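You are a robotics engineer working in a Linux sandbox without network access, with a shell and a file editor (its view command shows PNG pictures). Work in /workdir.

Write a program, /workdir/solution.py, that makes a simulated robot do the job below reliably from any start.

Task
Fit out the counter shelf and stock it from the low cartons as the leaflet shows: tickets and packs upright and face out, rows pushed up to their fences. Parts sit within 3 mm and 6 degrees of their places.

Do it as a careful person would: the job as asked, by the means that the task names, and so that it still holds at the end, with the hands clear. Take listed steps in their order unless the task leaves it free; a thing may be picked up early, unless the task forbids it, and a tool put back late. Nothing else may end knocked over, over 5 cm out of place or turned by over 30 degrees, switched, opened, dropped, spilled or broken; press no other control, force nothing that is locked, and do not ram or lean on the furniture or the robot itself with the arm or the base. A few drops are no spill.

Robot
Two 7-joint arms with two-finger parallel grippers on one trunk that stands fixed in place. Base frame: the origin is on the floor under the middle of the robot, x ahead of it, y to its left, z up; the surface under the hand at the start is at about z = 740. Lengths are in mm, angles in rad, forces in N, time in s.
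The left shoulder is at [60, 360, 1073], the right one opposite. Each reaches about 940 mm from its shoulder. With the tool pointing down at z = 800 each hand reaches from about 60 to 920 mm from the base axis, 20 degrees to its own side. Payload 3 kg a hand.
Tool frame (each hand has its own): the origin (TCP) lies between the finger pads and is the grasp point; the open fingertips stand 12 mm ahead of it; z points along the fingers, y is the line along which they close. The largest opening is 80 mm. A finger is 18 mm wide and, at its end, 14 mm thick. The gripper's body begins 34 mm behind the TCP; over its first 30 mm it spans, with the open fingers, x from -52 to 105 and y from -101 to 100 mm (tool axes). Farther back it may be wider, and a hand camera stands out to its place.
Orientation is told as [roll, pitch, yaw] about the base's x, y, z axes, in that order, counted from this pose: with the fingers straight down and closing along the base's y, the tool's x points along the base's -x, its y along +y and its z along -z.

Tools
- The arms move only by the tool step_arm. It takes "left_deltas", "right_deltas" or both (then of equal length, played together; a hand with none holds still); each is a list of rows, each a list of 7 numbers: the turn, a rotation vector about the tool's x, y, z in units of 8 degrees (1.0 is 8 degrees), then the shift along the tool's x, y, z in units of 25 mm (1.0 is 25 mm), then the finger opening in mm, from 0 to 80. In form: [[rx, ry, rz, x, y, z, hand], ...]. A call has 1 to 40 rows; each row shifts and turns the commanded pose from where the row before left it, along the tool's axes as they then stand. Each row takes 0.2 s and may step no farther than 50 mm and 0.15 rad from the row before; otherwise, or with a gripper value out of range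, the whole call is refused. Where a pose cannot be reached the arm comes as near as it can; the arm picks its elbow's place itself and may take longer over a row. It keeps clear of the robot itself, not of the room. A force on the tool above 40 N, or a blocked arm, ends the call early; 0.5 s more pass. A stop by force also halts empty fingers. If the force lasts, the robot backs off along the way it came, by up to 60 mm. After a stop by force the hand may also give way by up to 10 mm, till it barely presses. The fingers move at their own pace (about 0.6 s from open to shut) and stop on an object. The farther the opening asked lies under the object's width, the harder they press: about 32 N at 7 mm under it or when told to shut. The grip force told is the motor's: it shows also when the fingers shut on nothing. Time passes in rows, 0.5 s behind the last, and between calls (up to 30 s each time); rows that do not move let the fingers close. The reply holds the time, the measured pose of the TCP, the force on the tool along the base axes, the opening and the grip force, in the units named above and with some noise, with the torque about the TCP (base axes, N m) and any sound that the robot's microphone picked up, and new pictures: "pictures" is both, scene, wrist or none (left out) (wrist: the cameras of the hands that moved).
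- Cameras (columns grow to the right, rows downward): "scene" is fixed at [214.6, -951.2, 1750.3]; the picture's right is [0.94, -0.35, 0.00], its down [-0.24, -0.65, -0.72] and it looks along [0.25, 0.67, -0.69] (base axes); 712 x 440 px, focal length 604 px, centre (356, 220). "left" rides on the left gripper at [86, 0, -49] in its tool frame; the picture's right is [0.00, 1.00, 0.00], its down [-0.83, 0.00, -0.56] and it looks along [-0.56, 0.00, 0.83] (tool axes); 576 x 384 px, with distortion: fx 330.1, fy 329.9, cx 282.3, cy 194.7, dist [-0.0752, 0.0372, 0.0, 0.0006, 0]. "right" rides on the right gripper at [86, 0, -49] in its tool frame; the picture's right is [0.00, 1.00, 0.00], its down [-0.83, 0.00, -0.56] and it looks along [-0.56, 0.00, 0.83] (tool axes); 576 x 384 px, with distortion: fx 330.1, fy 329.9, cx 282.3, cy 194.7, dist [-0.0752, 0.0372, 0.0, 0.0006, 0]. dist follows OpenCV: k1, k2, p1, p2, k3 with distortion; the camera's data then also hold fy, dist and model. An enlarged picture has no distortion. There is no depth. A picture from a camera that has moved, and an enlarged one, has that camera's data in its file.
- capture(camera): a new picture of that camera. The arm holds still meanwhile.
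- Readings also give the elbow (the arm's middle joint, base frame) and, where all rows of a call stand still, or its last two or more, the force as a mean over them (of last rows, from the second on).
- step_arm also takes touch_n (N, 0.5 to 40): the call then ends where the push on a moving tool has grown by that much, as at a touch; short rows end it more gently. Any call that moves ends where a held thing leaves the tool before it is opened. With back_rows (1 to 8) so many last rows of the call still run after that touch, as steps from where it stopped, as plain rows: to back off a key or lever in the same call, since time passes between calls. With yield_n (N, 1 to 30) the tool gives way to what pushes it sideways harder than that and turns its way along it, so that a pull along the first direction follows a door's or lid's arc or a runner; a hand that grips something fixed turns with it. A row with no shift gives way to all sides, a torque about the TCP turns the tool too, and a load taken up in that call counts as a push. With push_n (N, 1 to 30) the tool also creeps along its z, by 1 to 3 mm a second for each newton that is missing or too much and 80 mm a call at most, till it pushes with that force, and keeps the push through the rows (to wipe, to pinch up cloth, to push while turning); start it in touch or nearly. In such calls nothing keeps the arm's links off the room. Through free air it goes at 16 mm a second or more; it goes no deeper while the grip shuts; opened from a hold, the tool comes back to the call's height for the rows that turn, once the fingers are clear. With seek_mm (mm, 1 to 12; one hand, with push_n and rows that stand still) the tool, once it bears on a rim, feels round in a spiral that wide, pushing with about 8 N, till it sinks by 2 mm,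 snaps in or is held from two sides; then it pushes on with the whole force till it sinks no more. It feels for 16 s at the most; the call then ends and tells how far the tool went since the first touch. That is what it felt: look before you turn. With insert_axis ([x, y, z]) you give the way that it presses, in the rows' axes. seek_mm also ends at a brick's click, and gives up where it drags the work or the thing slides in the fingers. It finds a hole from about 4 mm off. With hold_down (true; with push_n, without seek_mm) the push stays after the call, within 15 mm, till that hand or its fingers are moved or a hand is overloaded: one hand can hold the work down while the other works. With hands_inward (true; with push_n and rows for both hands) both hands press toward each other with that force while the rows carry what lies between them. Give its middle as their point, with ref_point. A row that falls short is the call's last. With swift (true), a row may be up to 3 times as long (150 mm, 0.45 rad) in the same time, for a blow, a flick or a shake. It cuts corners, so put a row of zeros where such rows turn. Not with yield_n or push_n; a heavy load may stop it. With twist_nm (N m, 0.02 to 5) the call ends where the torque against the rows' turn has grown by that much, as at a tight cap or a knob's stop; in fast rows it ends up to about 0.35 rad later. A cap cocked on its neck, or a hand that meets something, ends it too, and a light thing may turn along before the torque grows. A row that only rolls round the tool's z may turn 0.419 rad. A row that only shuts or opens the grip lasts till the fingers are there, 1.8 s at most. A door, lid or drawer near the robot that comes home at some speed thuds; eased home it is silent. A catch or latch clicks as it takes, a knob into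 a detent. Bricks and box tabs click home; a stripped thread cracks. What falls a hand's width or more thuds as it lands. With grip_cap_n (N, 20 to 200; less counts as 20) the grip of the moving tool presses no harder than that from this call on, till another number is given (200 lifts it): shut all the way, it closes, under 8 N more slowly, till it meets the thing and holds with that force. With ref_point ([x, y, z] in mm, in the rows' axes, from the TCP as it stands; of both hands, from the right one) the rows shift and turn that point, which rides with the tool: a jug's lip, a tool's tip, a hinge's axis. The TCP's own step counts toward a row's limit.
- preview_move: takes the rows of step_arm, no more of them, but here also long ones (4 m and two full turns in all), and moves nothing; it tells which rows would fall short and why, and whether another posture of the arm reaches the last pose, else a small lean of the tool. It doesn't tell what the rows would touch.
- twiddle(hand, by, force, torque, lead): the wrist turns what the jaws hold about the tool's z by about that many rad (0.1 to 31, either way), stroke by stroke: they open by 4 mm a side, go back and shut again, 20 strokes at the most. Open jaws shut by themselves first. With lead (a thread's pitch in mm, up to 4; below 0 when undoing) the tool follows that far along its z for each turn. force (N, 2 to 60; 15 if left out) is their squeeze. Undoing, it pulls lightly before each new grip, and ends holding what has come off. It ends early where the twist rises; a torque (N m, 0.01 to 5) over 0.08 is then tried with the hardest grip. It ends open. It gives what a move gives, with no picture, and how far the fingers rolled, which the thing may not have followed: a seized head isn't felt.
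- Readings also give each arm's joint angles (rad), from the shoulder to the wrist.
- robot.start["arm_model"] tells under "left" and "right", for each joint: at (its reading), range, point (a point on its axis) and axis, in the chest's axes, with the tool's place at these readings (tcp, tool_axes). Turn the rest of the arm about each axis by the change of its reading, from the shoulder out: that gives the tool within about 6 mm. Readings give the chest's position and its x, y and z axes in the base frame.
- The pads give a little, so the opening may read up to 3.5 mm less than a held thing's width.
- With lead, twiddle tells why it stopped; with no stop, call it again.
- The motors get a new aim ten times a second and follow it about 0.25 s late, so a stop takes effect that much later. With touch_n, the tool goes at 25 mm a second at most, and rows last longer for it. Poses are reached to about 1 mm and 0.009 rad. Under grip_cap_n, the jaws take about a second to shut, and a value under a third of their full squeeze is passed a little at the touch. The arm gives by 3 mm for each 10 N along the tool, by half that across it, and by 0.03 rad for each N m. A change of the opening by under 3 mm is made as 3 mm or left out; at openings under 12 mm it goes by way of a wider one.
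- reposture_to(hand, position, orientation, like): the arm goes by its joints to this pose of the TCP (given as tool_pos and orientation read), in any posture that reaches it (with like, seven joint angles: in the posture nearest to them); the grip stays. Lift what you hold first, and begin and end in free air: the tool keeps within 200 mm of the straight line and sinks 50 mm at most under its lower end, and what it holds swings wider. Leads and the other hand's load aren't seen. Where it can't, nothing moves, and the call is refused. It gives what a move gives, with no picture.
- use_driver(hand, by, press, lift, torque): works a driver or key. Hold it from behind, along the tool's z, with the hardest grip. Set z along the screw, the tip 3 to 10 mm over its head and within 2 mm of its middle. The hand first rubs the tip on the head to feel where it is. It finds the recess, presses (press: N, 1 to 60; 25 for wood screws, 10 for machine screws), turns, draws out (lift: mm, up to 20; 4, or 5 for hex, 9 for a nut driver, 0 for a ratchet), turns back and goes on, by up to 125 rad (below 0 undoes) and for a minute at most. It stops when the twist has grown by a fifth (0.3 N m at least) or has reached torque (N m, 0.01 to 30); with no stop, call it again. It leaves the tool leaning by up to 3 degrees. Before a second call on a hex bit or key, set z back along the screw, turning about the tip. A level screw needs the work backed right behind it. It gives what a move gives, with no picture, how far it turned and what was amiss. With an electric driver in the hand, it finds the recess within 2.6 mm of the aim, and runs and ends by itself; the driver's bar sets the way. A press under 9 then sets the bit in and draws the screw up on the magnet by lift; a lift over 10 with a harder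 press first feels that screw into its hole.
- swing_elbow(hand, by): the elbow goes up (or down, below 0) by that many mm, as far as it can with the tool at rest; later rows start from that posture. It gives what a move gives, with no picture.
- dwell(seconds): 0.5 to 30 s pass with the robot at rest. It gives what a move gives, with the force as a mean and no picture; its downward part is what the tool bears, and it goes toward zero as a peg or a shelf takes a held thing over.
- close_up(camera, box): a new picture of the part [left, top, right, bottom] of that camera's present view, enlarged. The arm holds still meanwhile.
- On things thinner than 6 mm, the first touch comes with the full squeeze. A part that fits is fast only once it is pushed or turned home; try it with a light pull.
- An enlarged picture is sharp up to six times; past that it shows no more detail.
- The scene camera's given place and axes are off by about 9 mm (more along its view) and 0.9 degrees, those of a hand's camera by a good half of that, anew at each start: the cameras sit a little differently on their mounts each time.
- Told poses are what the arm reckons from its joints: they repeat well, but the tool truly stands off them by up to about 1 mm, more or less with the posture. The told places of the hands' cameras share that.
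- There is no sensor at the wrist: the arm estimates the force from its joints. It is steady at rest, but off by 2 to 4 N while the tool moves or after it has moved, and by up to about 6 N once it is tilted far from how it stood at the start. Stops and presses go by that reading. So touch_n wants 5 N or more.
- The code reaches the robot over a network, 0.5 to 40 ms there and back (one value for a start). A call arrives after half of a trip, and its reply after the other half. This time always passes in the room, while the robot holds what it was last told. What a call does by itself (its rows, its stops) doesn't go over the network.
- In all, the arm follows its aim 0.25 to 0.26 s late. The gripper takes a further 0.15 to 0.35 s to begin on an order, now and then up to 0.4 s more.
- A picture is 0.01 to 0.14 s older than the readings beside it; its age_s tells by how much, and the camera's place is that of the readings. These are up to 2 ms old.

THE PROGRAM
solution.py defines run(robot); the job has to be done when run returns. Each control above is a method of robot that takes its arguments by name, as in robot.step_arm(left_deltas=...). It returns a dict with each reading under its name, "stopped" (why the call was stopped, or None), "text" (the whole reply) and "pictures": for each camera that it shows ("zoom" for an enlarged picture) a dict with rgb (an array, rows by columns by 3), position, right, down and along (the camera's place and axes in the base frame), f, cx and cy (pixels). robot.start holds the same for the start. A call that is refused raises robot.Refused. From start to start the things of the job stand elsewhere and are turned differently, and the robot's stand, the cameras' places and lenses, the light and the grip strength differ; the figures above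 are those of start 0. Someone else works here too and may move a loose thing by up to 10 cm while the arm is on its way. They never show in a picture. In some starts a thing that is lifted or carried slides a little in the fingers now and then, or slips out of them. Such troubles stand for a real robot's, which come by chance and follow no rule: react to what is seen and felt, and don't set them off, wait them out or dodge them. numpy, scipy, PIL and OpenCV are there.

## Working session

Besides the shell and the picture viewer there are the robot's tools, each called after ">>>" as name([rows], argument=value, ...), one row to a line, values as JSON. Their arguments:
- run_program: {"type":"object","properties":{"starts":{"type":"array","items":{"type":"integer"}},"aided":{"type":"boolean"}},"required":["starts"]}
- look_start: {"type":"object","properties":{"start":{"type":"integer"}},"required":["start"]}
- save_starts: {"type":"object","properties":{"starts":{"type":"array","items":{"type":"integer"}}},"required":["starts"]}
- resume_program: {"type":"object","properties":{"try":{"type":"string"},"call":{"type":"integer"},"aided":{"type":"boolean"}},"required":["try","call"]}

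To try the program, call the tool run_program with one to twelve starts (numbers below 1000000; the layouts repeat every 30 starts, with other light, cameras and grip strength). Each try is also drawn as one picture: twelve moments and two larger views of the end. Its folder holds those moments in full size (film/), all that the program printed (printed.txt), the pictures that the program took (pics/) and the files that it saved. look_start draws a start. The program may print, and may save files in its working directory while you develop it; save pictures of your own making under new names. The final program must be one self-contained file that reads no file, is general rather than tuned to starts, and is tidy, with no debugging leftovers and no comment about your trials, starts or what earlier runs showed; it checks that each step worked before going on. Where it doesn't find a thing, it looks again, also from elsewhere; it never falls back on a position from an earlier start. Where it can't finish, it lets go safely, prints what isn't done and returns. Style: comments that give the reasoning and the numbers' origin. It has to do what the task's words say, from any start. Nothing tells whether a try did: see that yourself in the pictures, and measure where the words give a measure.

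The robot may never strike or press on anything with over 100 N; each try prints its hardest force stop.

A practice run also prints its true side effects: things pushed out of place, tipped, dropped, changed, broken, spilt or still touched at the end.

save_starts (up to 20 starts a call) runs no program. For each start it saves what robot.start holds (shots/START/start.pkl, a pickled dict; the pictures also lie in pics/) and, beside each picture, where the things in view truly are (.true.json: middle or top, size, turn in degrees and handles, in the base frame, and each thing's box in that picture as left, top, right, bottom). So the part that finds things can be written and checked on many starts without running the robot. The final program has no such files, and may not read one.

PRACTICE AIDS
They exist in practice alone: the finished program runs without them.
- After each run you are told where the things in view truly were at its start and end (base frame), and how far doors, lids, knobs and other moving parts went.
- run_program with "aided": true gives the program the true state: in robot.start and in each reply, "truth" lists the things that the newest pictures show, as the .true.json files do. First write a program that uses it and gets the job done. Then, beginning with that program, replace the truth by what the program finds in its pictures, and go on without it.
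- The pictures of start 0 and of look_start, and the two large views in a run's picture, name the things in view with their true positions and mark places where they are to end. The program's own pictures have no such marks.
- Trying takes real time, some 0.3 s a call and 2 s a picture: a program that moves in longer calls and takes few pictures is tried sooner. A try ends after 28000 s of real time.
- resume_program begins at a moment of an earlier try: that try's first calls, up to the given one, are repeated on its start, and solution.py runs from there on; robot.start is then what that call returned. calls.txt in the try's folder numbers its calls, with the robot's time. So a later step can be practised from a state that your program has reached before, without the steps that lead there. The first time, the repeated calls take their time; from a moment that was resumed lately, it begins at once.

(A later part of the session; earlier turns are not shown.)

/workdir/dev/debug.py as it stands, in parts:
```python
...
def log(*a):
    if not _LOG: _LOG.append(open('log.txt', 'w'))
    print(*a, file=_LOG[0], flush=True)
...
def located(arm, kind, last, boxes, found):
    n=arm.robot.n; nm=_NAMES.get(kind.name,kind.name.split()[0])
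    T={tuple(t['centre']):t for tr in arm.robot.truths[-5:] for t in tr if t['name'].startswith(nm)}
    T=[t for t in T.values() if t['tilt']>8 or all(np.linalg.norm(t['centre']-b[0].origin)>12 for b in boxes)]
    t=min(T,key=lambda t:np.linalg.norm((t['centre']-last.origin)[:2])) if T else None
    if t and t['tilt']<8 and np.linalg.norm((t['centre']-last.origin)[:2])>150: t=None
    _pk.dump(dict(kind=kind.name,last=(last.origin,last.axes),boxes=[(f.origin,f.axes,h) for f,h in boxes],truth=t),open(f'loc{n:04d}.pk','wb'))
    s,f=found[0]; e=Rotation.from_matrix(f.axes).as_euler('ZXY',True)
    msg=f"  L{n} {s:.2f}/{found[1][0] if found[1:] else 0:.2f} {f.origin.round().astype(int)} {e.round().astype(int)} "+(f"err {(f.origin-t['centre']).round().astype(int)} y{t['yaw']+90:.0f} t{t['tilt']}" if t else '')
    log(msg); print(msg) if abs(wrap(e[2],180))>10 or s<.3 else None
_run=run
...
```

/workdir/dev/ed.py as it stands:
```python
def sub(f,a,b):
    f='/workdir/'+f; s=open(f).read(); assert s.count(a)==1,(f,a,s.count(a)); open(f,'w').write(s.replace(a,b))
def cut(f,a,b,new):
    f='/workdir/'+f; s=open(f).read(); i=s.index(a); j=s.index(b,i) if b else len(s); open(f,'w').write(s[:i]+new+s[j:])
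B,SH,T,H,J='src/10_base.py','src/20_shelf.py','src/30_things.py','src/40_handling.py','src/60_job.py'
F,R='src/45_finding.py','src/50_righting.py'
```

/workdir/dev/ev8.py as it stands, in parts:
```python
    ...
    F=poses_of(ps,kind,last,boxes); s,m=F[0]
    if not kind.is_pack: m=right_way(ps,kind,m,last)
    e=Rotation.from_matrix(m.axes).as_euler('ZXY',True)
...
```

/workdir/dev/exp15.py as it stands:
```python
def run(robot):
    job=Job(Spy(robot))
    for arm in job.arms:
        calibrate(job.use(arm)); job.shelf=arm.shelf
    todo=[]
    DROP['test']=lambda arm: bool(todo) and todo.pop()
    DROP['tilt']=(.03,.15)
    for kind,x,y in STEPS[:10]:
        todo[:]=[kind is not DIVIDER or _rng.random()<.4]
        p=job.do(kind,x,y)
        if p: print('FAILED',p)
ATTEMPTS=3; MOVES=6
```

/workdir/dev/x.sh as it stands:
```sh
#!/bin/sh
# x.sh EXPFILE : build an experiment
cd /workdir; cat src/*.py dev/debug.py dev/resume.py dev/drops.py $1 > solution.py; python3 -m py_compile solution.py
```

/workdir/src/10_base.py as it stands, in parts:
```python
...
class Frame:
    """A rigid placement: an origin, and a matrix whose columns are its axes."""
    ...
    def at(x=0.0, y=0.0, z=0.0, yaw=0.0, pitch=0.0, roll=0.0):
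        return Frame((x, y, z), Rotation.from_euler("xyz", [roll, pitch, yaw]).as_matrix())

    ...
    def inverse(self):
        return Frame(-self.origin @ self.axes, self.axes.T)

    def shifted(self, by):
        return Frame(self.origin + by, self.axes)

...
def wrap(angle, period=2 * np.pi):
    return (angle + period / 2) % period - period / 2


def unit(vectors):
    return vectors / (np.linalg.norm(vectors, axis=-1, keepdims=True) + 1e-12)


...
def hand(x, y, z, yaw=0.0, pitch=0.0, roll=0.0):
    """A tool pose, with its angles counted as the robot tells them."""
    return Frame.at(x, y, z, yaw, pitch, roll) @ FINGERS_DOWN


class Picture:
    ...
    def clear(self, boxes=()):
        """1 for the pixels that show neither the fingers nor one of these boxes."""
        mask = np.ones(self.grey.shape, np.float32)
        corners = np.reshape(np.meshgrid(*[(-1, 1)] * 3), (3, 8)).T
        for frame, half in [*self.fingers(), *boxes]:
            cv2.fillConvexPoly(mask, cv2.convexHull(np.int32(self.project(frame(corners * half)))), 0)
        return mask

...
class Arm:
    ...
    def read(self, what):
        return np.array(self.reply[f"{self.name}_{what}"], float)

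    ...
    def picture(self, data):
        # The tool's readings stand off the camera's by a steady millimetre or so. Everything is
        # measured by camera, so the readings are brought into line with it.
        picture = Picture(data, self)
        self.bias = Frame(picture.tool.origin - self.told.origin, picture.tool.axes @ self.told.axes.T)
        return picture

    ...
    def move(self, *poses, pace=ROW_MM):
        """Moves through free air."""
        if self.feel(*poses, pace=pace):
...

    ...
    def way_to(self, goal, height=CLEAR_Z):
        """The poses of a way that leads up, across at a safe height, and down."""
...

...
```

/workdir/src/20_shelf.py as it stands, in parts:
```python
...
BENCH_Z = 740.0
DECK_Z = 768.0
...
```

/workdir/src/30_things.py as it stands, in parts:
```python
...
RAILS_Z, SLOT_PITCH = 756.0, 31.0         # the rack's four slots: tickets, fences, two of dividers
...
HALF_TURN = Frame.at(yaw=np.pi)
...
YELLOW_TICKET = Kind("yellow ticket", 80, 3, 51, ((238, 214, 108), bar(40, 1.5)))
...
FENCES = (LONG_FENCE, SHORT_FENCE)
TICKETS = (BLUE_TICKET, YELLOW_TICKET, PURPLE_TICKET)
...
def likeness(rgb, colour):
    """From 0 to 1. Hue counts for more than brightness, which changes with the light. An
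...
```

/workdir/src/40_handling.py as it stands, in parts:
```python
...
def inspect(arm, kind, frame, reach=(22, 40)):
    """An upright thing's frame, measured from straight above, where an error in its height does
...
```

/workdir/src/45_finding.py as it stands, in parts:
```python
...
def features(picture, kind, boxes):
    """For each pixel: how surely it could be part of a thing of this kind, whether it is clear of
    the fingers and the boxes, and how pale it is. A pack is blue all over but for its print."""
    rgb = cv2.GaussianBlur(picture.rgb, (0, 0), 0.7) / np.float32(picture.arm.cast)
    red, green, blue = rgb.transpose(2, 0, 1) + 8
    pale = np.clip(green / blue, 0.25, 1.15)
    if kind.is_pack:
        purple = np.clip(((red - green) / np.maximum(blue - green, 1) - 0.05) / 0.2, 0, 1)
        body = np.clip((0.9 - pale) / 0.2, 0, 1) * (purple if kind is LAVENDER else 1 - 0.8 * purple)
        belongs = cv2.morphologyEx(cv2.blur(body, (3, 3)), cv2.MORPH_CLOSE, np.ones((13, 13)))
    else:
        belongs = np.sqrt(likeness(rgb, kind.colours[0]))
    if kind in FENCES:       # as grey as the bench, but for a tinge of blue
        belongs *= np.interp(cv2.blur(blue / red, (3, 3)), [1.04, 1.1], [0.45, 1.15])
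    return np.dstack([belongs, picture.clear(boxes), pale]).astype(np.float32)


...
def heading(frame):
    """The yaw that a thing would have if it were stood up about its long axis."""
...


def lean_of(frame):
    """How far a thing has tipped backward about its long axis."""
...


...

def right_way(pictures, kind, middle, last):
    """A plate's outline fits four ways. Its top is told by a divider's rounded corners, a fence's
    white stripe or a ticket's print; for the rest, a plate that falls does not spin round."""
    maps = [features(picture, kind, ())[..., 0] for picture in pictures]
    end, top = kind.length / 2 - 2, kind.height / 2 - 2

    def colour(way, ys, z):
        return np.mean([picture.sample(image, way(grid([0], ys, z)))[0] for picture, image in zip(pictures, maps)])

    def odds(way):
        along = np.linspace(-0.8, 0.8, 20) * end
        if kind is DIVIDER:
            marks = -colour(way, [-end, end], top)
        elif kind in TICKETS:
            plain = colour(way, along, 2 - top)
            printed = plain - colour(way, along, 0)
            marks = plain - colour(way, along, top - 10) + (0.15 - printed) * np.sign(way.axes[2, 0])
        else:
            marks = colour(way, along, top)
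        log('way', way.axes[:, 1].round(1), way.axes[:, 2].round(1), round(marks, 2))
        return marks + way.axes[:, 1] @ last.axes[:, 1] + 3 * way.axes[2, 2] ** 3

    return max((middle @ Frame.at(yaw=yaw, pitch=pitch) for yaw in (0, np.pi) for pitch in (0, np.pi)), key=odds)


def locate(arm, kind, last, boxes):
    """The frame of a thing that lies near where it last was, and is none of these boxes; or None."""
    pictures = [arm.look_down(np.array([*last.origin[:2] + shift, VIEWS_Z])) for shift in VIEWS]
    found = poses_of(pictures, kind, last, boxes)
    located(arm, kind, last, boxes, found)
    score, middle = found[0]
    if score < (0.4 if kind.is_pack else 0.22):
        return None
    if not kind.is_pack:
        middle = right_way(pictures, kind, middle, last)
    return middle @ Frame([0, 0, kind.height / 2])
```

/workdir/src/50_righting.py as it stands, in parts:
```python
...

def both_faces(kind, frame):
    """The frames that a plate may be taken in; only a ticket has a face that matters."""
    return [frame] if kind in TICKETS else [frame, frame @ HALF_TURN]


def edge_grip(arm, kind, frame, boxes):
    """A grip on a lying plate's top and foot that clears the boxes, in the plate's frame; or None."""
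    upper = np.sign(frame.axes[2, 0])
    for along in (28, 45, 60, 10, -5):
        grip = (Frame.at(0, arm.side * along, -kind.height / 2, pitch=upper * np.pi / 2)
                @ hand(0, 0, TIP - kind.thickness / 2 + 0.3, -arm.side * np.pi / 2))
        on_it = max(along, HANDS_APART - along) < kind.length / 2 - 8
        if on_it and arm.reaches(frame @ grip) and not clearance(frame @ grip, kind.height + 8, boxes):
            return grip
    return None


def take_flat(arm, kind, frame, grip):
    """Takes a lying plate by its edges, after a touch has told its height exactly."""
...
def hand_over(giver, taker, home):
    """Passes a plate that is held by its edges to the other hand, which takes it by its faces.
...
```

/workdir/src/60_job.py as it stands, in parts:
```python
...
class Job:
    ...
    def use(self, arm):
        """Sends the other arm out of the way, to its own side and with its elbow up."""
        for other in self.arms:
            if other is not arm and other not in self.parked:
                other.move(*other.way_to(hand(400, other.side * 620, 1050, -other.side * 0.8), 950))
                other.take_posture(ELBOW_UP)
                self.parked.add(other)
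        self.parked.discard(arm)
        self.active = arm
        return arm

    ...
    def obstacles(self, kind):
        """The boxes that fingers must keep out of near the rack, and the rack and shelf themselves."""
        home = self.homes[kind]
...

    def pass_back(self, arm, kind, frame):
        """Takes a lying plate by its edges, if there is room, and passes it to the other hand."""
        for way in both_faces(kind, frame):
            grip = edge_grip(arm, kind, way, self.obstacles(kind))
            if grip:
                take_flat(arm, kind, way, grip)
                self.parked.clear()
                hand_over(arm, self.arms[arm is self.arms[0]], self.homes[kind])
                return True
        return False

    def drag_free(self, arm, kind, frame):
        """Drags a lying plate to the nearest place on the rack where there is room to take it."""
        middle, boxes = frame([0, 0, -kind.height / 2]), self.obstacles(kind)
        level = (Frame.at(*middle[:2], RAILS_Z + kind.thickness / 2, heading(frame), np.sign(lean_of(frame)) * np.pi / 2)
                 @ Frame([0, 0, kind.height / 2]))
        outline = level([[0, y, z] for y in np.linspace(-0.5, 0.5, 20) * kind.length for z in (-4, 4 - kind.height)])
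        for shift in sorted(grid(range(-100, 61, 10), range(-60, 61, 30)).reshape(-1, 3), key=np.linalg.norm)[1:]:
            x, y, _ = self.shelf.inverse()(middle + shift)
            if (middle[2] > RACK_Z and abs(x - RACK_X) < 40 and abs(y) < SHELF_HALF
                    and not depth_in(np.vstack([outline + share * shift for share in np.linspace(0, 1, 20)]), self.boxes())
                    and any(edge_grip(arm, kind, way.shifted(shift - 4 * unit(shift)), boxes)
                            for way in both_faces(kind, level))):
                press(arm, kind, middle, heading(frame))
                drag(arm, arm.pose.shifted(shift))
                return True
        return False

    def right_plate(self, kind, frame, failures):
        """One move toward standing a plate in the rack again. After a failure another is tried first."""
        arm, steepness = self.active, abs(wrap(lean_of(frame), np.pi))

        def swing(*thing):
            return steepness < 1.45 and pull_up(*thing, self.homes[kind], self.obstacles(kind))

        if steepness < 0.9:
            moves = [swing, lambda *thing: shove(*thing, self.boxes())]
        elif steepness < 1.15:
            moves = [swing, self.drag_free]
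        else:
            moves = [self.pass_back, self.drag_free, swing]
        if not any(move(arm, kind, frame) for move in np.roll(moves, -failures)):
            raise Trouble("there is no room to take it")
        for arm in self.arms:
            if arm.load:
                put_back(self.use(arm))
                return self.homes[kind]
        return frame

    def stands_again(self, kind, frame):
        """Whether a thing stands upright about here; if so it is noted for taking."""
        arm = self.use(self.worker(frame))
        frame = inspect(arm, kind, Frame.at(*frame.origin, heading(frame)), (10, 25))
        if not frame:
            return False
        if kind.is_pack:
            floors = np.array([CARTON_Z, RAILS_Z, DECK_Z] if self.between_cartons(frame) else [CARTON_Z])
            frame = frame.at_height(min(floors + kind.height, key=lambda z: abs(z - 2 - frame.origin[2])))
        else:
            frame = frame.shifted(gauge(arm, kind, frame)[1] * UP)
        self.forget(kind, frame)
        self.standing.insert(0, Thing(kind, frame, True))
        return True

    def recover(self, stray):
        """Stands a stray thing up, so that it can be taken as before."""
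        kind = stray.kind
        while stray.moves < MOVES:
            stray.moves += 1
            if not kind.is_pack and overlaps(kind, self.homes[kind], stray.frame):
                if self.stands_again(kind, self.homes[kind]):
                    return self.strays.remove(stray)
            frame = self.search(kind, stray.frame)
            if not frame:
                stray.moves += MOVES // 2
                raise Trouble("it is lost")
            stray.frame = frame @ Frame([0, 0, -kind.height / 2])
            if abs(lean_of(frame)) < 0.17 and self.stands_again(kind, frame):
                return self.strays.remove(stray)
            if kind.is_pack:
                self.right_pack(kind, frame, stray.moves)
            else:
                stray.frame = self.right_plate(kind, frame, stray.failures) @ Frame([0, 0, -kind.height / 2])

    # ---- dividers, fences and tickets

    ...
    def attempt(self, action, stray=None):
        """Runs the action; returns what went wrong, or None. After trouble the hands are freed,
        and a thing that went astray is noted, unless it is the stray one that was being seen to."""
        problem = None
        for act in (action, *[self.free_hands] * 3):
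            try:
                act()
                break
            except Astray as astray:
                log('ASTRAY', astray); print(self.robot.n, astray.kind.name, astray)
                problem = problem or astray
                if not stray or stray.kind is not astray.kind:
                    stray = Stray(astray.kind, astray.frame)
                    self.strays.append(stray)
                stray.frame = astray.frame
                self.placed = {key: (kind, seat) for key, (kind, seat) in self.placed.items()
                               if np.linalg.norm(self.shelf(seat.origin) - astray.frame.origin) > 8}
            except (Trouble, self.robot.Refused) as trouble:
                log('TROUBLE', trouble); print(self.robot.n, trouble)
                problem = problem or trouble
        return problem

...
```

```bash
cd /workdir && cat > dev/lg.sh <<'E'
#!/bin/sh
# lg.sh RUN FROM TO
sed -n "/#$2 /,/#$3 /p" runs/$1/log.txt | grep -v "^way\|^SURVEY\|^=====\|0\.59[0-9]*, .*w[78][0-9.]*/80\|0\.6[0-9]*, .*w[78][0-9.]*/80" | sed 's/ t[0-9.]* / /; s/stopped in row \([0-9]*\) ([a-z ]*): the force on the tool changed.*/TOUCH\1/; s/; the commanded.*//; s/^   //; s/'"'"'//g; s/, /,/g' | cut -c1-${4:-150}
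E
chmod +x dev/lg.sh; dev/lg.sh 046_start75 363 370; echo; dev/lg.sh 046_start75 138 145 260; echo; dev/lg.sh 046_start69 428 469
```

```text
#363 r n18 [368.2,-28.1,870.9] [0.0,-0.002,0.028] F[0.3,0.0,0.5] w20.4/20 g0.0  
#364 r n2 [368.7,-27.4,783.5] [-0.002,0.0,0.017] F[1.1,-1.3,0.1] w20.4/20 g0.1 {touch_n: 7} 
#365 r n13 [368.0,-27.6,771.4] [-0.002,0.0,0.019] F[1.8,-0.5,-0.8] w20.4/20 g0.1 {touch_n: 5} TOUCH8
#366 r n2 [368.0,-27.8,841.2] [0.0,-0.002,0.017] F[0.3,0.8,-1.8] w20.4/20 g0.1  
#367 r n14 [369.0,-55.4,828.3] [-0.033,0.0,1.594] F[1.7,-0.9,0.5] w59.2/59 g0.0  
#368 r n2 [368.6,-56.6,776.7] [-0.033,0.0,1.592] F[1.3,-1.2,-0.4] w59.2/59 g0.0 {touch_n: 7} 
#369 r n5 [368.6,-56.1,769.6] [-0.035,-0.005,1.592] F[1.5,0.5,-0.3] w59.2/59 g0.1 {touch_n: 6} TOUCH5
#370 r n2 [368.0,-55.8,771.0] [-0.038,-0.003,1.592] F[0.5,-0.5,6.3] w0.0/0 g33.4 {grip_cap_n: 20} 

#138 r n19 [338.6,243.1,870.4] [0.002,-0.002,-0.094] F[0.4,-1.1,0.2] w35.6/36 g0.0  
#139 r n2 [338.7,242.8,780.9] [0.002,0.007,-0.093] F[0.9,0.1,1.4] w35.6/36 g0.0 {touch_n: 7} 
#140 r n14 [339.0,243.4,771.5] [0.002,0.007,-0.093] F[0.3,0.0,2.0] w35.6/36 g0.0 {touch_n: 5} TOUCH8
#141 r n2 [338.5,242.4,841.2] [0.003,0.007,-0.093] F[2.3,-0.3,-0.8] w35.6/36 g0.0  
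#142 r n14 [342.3,280.3,832.9] [0.026,0.038,-1.405] F[1.4,-0.9,-0.2] w50.8/51 g0.1  right hand out of reach,approached as far as the arm can: row 12 (row 12: the arm would meet the other arm; short by 4.0 mm and 0.14 rad)
#143 r n2 [342.6,280.1,832.8] [0.028,0.036,-1.403] F[1.3,-0.6,-0.2] w50.8/51 g0.1 {touch_n: 7} right hand out of reach,approached as far as the arm can: row 1 (row 1: the arm would meet the other arm; short by 28.0 mm and 0.122 rad)
TROUBLE the right arm does not reach [342. 287. 778.]
#144 r n6 [342.9,280.2,843.5] [0.028,0.036,-1.403] F[1.7,-1.0,0.2] w50.8/51 g0.1  right hand out of reach,approached as far as the arm can: row 2 (row 2: the arm would meet the other arm; short by 11.0 mm and 0.0 rad)
TROUBLE the right arm does not reach [342. 280. 900.]
#145 r n5 [342.6,280.0,845.1] [0.028,0.036,-1.403] F[2.0,-0.8,-0.1] w50.8/51 g0.1  right hand out of reach,approached as far as the arm can: row 1 (row 1: the arm would meet the other arm; short by 10.0 mm and 0.0 rad)

#428 r n2 [475.1,-68.2,783.7] [0.002,-0.002,-0.016] F[0.4,-1.2,-0.2] w20.1/20 g0.0 {touch_n: 7} 
#429 r n14 [476.0,-67.6,771.5] [0.002,-0.002,-0.016] F[0.4,-0.9,0.1] w20.2/20 g0.0 {touch_n: 5} TOUCH9
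#430 r n2 [475.5,-68.1,841.4] [0.0,0.0,-0.016] F[0.4,-2.2,0.3] w20.1/20 g0.0  
#431 r n14 [475.6,-95.1,828.3] [0.019,-0.003,1.555] F[-0.4,-1.1,-0.8] w59.1/59 g0.0  
#432 r n2 [475.4,-96.2,776.3] [0.012,0.002,1.552] F[-0.4,0.0,0.0] w59.1/59 g0.1 {touch_n: 7} 
#433 r n4 [475.4,-96.1,768.6] [0.012,0.002,1.552] F[-0.7,-1.5,1.1] w59.1/59 g0.0 {touch_n: 6} 
#434 r n2 [475.6,-96.3,768.6] [0.019,-0.004,1.552] F[-0.6,-0.6,0.5] w50.2/0 g16.9 {grip_cap_n: 20} 
#435 r n25 [456.4,-25.0,990.1] [-0.784,0.005,3.138] F[0.6,-1.8,3.4] w50.2/0 g16.9  
#436 l n15 [403.4,24.5,1025.1] [-0.782,0.002,-0.002] F[-0.9,0.0,-0.2] w24.0/24 g0.2  
#437 l n2 [404.9,-11.2,990.3] [-0.789,0.005,-0.002] F[-1.6,0.5,1.5] w24.0/24 g0.0 {touch_n: 6} 
#438 l n2 [404.9,-11.0,990.1] [-0.787,0.005,0.007] F[-0.9,1.1,1.0] w3.0/0 g28.2 {grip_cap_n: 200} 
#439 r n2 [456.3,-24.9,990.2] [-0.782,0.004,3.138] F[0.6,-1.1,3.9] w62.2/62 g0.2  
#440 r n4 [495.8,-118.1,1083.0] [-0.78,0.004,3.136] F[0.6,1.9,1.9] w62.2/62 g0.1  
#441 r n25 [401.8,-619.0,1047.2] [0.007,-0.005,0.807] F[-0.8,1.1,-0.6] w62.2/62 g0.1  
#442 reposture_to [-0.134,-0.374,-0.496,2.482,-0.197,1.004,-1.297]
#443 l n1 [404.5,-10.9,990.3] [-0.789,0.005,0.007] F[-0.6,0.5,1.0] w3.0/0 g28.0  
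#444 l n18 [400.9,-44.4,863.3] [0.002,-0.002,-1.575] F[-0.8,-0.2,0.1] w3.0/0 g28.1  
#445 l n3 [400.2,-43.7,798.0] [0.0,-0.002,-1.566] F[-1.6,1.1,0.3] w3.0/0 g28.3 {touch_n: 7} 
#446 l n10 [400.4,-44.0,791.2] [-0.002,0.002,-1.564] F[-0.7,-0.6,0.1] w3.0/0 g27.6 {touch_n: 5.5} TOUCH6
touch [-0.4   0.01  8.51]
#447 l n3 [400.9,-47.1,782.2] [0.002,0.002,-1.564] F[2.1,0.6,8.5] w3.0/0 g28.5 {push_n: 8,seek_mm: 3} the left tool went since the first touch: [0.1,-
SEEK [ 0.1  -3.09 -0.49] None
#448 l n1 [400.6,-47.0,782.2] [-0.003,0.002,-1.564] F[0.3,-0.2,2.0] w3.0/0 g27.6  
#449 l n2 [400.6,-47.0,782.2] [-0.003,0.002,-1.564] F[0.1,0.0,1.4] w12.0/12 g0.2  
#450 l n7 [400.9,-47.0,824.5] [-0.003,0.002,-1.564] F[-0.7,-1.2,-0.6] w12.0/12 g0.1  
#451 l n19 [398.8,620.3,1048.8] [-0.007,0.0,-0.802] F[-0.6,-1.2,-0.2] w12.0/12 g0.1  
#452 reposture_to [-0.131,-0.382,-0.501,2.484,-0.211,1.012,-1.288]
see blue ticket 454 0.81 [401.9  -70.55 797.  ] 0.6 err [0.9  0.45 0.5 ] yaw 0.0 tilt 0
placed 456 0.82 [0.27 0.03 0.  ] err [1.17 0.49 0.5 ] yaw 0.0 tilt 0
placed 458 0.61 [ 0.75 -0.23  0.  ] err [1.66 0.23 0.5 ] yaw 0.0 tilt 0
GAUGE blue ticket 0.3 -1.3
#459 r n17 [399.6,-619.7,1050.7] [0.002,0.0,0.799] F[0.1,-0.7,-0.7] w80.0/80 g0.1  
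#460 reposture_to [-0.169,-0.379,-0.463,2.484,-0.195,1.011,-1.297]
see blue ticket 462 0.69 [402.46 -70.16 795.71] 0.4 err [ 1.46  0.84 -0.79] yaw 0.0 tilt 0
#463 l n7 [400.8,-71.6,850.2] [-0.002,0.0,-1.567] F[-1.3,-0.7,-0.4] w12.3/12 g0.0  
#464 l n2 [401.5,-71.4,780.8] [0.003,-0.002,-1.562] F[-0.7,-0.6,0.4] w12.3/12 g0.0 {touch_n: 8} 
#465 l n2 [401.7,-71.1,780.9] [0.003,-0.002,-1.562] F[-0.8,-0.5,0.5] w3.0/0 g28.2 {grip_cap_n: 200} 
#466 l n4 [401.6,-70.2,795.9] [0.003,-0.002,-1.562] F[-0.3,0.1,0.3] w3.0/0 g27.8  
#467 l n3 [444.8,-70.7,810.3] [0.001,-0.002,-1.562] F[-1.8,-1.4,-0.1] w3.0/0 g28.6  
#468 l n3 [445.2,-70.8,863.9] [0.003,-0.002,-1.562] F[1.3,1.7,-0.8] w3.0/0 g27.9  
#469 l n12 [515.1,114.8,862.6] [-0.004,-0.002,-1.564] F[-1.0,0.2,-0.5] w0.0/0 g19.9  stopped in row 9 (left hand): the held thing left the tool
```

```bash
cd /workdir && dev/lg.sh 046_start71 226 250;  python3 dev/ev8.py 046_start75:470 046_start69:533 046_start75:362
```

```text
#226 l n5 [486.5,298.3,898.8] [0.138,-0.007,-1.618] F[-0.8,1.2,0.2] w11.8/12 g0.0  
see long fence 228 0.09 [475.64 277.39 789.  ] 0.9 err [ 11.64 -18.61   1.5 ] yaw 1.0 tilt 23
see long fence 230 0.13 [467.53 298.04 789.  ] -8.2 err [3.53 2.04 1.5 ] yaw 1.0 tilt 23
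see long fence 232 0.27 [456.59 299.15 789.  ] 0.9 err [-7.41  3.15  1.5 ] yaw 1.0 tilt 23
see long fence 234 0.29 [456.41 299.29 789.  ] 0.9 err [-7.59  3.29  1.5 ] yaw 1.0 tilt 23
placed 236 0.28 [0.14 0.03 0.  ] err [-7.45  3.32  1.5 ] yaw 1.0 tilt 23
placed 238 0.21 [ 1.08 -0.98  0.  ] err [-6.49  2.32  1.5 ] yaw 1.0 tilt 23
GAUGE long fence 0.1 -2.5
see long fence 240 0.32 [456.53 297.88 786.51] 0.8 err [-7.47  1.88 -0.99] yaw 1.0 tilt 23
#241 l n7 [456.7,307.5,841.1] [0.0,-0.002,-1.557] F[-1.1,-0.4,0.2] w11.5/12 g0.0  
#242 l n2 [456.3,308.1,808.5] [0.0,-0.002,-1.555] F[0.2,0.1,1.2] w11.5/12 g0.0 {touch_n: 8} TOUCH2
ASTRAY the fingers did not get round it
#243 l n8 [455.7,307.5,900.5] [0.0,-0.002,-1.555] F[0.0,0.7,0.5] w11.5/12 g0.1  
see long fence 245 0.3 [456.34 297.6  786.51] 1.0 err [-7.66  1.6  -0.99] yaw 1.0 tilt 23
placed 247 0.29 [0.13 0.39 0.  ] err [-7.54  1.99 -0.99] yaw 1.0 tilt 23
placed 249 0.12 [ 0.26 -0.69  0.  ] err [-7.39  0.91 -0.99] yaw 1.0 tilt 23
ASTRAY it does not stand in its slot
046 75/loc0470 yellow t 0.32/0.30 [394 207 774] [-25   0  10] err [ 24 -12  15] y-24 t93
046 69/loc0533 yellow t 0.30/0.28 [501 178 774] [ -1   0 -19] err [20 -1 17] y-2 t90
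046 75/loc0362 blue tic 0.86/0.51 [368 -28 758] [ 1  0 88] err [0 0 1] y0 t90
```

View /workdir/view/a.jpg

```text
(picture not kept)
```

```bash
cd /workdir && python3 - <<'E'
exec(open('dev/ed.py').read())
sub(F,"""    if kind in FENCES: ""","""    if kind in TICKETS:      # its print fills all of its face but a coloured border
        belongs = cv2.morphologyEx(belongs ** (2 if kind is YELLOW_TICKET else 1), cv2.MORPH_CLOSE, np.ones((51, 51)))
    if kind in FENCES: """)
sub(F,"""    maps = [features(picture, kind, ())[..., 0] for picture in pictures]
    end, top""","""    maps = [np.sqrt(likeness(picture.rgb / np.float32(picture.arm.cast), kind.colours[0])) for picture in pictures]
    end, top""")
sub(F,"""        middle = right_way(pictures, kind, middle, last)
""","""        middle = right_way(pictures, kind, settled(kind, middle), last)
""")
sub(F,"def right_way(",'''def settled(kind, middle):
    """A plate that is nearly level, and nearly at the height of a floor, lies flat on that floor.
    A fence is seen less exactly than the others, since it is half clear."""
    for floor in np.array([BENCH_Z, RAILS_Z, DECK_Z]) + kind.thickness / 2:
        if abs(middle.origin[2] - floor) < 4.5 and abs(middle.axes[2, 2]) < (0.35 if kind in FENCES else 0.13):
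            return Frame.at(*middle.origin[:2], floor, heading(middle), np.sign(lean_of(middle)) * np.pi / 2)
    return middle


def right_way(''')
cut(R,"def both_faces(","def edge_grip(",'''def facing(kind, frame):
    """Only a ticket has a face that matters; another plate is counted the way that suits the wrist."""
    return frame if kind in TICKETS or frame.axes[1, 1] > 0 else frame @ HALF_TURN


''')
sub(R,"TIP - kind.thickness / 2 + 0.3,","TIP - kind.thickness / 2,")
cut(J,"        for way in both_faces(kind, frame):\n            grip","    def drag_free",'''        grip = edge_grip(arm, kind, frame, self.obstacles(kind))
        if grip:
            take_flat(arm, kind, frame, grip)
            self.parked.clear()
            hand_over(arm, self.arms[arm is self.arms[0]], self.homes[kind])
        return grip

''')
sub(J,"""                    and any(edge_grip(arm, kind, way.shifted(shift - 4 * unit(shift)), boxes)
                            for way in both_faces(kind, level))):""","""                    and all(edge_grip(arm, kind, level.shifted(shift - lag * unit(shift)), boxes) for lag in (0, 6))):""")
sub(J,"move(arm, kind, frame) for move","move(arm, kind, facing(kind, frame)) for move")
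sub(J,"""        frame = inspect(arm, kind, Frame.at(*frame.origin, heading(frame)), (10, 25))
        if not frame:
            return False
""","""        guess = Frame.at(*frame.origin, heading(frame))
        frame = inspect(arm, kind, guess, (10, 25))
        if not frame or abs(guess.inverse()(frame.origin)[0]) > 5 + kind.thickness / 4:
            return False
""")
sub(J,"""stray.failures) @ Frame([0, 0, -kind.height / 2])
""","""stray.failures) @ Frame([0, 0, -kind.height / 2])
            stray.failures = 0
""")
sub(J,"""                other.move(*other.way_to(hand(400, other.side * 620, 1050, -other.side * 0.8), 950))
""","""                aside = hand(400, other.side * 620, 1050, -other.side * 0.8)
                try:
                    other.move(*other.way_to(aside, 950))
                except Trouble:      # it cannot rise straight up from where it is
                    other.move(aside)
""")
sub('dev/debug.py',"log(msg); print(msg) if abs(wrap(e[2],180))>10 or s<.3 else None","log(msg); print(f' L{n}:t{t[\"tilt\"] if t else None}'+('?' if not t or np.linalg.norm(f.origin-t['centre'])>9 else ''),end='')")
sub(J,"""log('TROUBLE', trouble); print(self.robot.n, trouble)""","""log('TROUBLE', trouble); 'stood up' in str(trouble) or print('', self.robot.n, trouble, end=';')""")
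sub(J,"print(self.robot.n, astray.kind.name, astray)","print('\\n', self.robot.n, astray.kind.name, astray, end=';')")
E
sed -i 's/m=right_way(ps,kind,m,last)/m=right_way(ps,kind,settled(kind,m),last)/' dev/ev8.py
python3 dev/ev8.py 046_start75:470 046_start69:533 046_start75:362 046_start69:480 046_start66:604 046_start66:729 046_start66:259 046_start69:291 046_start69:178 046_start71:586 046_start71:293 046_start71:89; dev/x.sh dev/exp15.py
```

```text
046 75/loc0470 yellow t 0.39/0.00 [372 218 758] [-23   0  90] err [ 2 -1 -2] y-24 t93
046 69/loc0533 yellow t 0.66/0.00 [483 180 758] [-1  0 90] err [2 1 0] y-2 t90
046 75/loc0362 blue tic 1.06/0.00 [368 -28 758] [ 0  0 90] err [0 0 0] y0 t90
046 69/loc0480 blue tic 0.61/0.00 [527  79 758] [ 0  0 46] err [2 1 0] y0 t48
046 66/loc0604 yellow t 0.56/0.00 [303 191 759] [ 0  0 81] err [-2  0  0] y-1 t94
046 66/loc0729 purple t 0.61/0.00 [322  75 758] [ 25   0 -90] err [-1  1 -2] y24 t90
046 66/loc0259 long fen 0.61/0.00 [355 212 758] [ 7  0 90] err [-2 -1  0] y8 t90
046 69/loc0291 short fe 0.89/0.00 [430  59 758] [-1  0 90] err [1 1 0] y-1 t90
046 69/loc0178 long fen 0.70/0.00 [439 205 758] [-1  0 90] err [1 1 0] y0 t90
046 71/loc0586 purple t 0.84/0.00 [476 144 758] [ -2   0 -90] err [0 1 0] y-2 t90
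046 71/loc0293 short fe 0.28/0.17 [452 140 770] [ -2   0 -36] err [-5  2  5] y-2 t31
046 71/loc0089 divider 0.47/0.00 [555  37 755] [ -1   0 -64] err [1 2 1] y-1 t113
```

```bash
cd /workdir && sed -i 's/3 \* way.axes\[2, 2\] \*\* 3/3 * way.axes[2, 2] ** 5/' src/45_finding.py && python3 dev/ev8.py 046_start71:89 045_start69:63; grep -A4 "L89 " runs/046_start71/log.txt | cut -c1-80; dev/x.sh dev/exp15.py
```

```text
046 71/loc0089 divider 0.47/0.00 [555  37 755] [ -1   0 116] err [1 2 1] y-1 t113
045 69/loc0063 divider 0.61/0.00 [528 202 765] [ 0  0 55] err [1 1 3] y0 t58
  L89 0.47/0.00 [555  37 755] [ -1   0 116] err [1 2 1] y-1 t113
way [0. 1. 0.] [ 0.9 -0.  -0.4] -0.29
way [0. 1. 0.] [-0.9  0.   0.4] -0.73
way [-0. -1. -0.] [ 0.9 -0.  -0.4] -0.29
way [-0. -1. -0.] [-0.9  0.   0.4] -0.73
```

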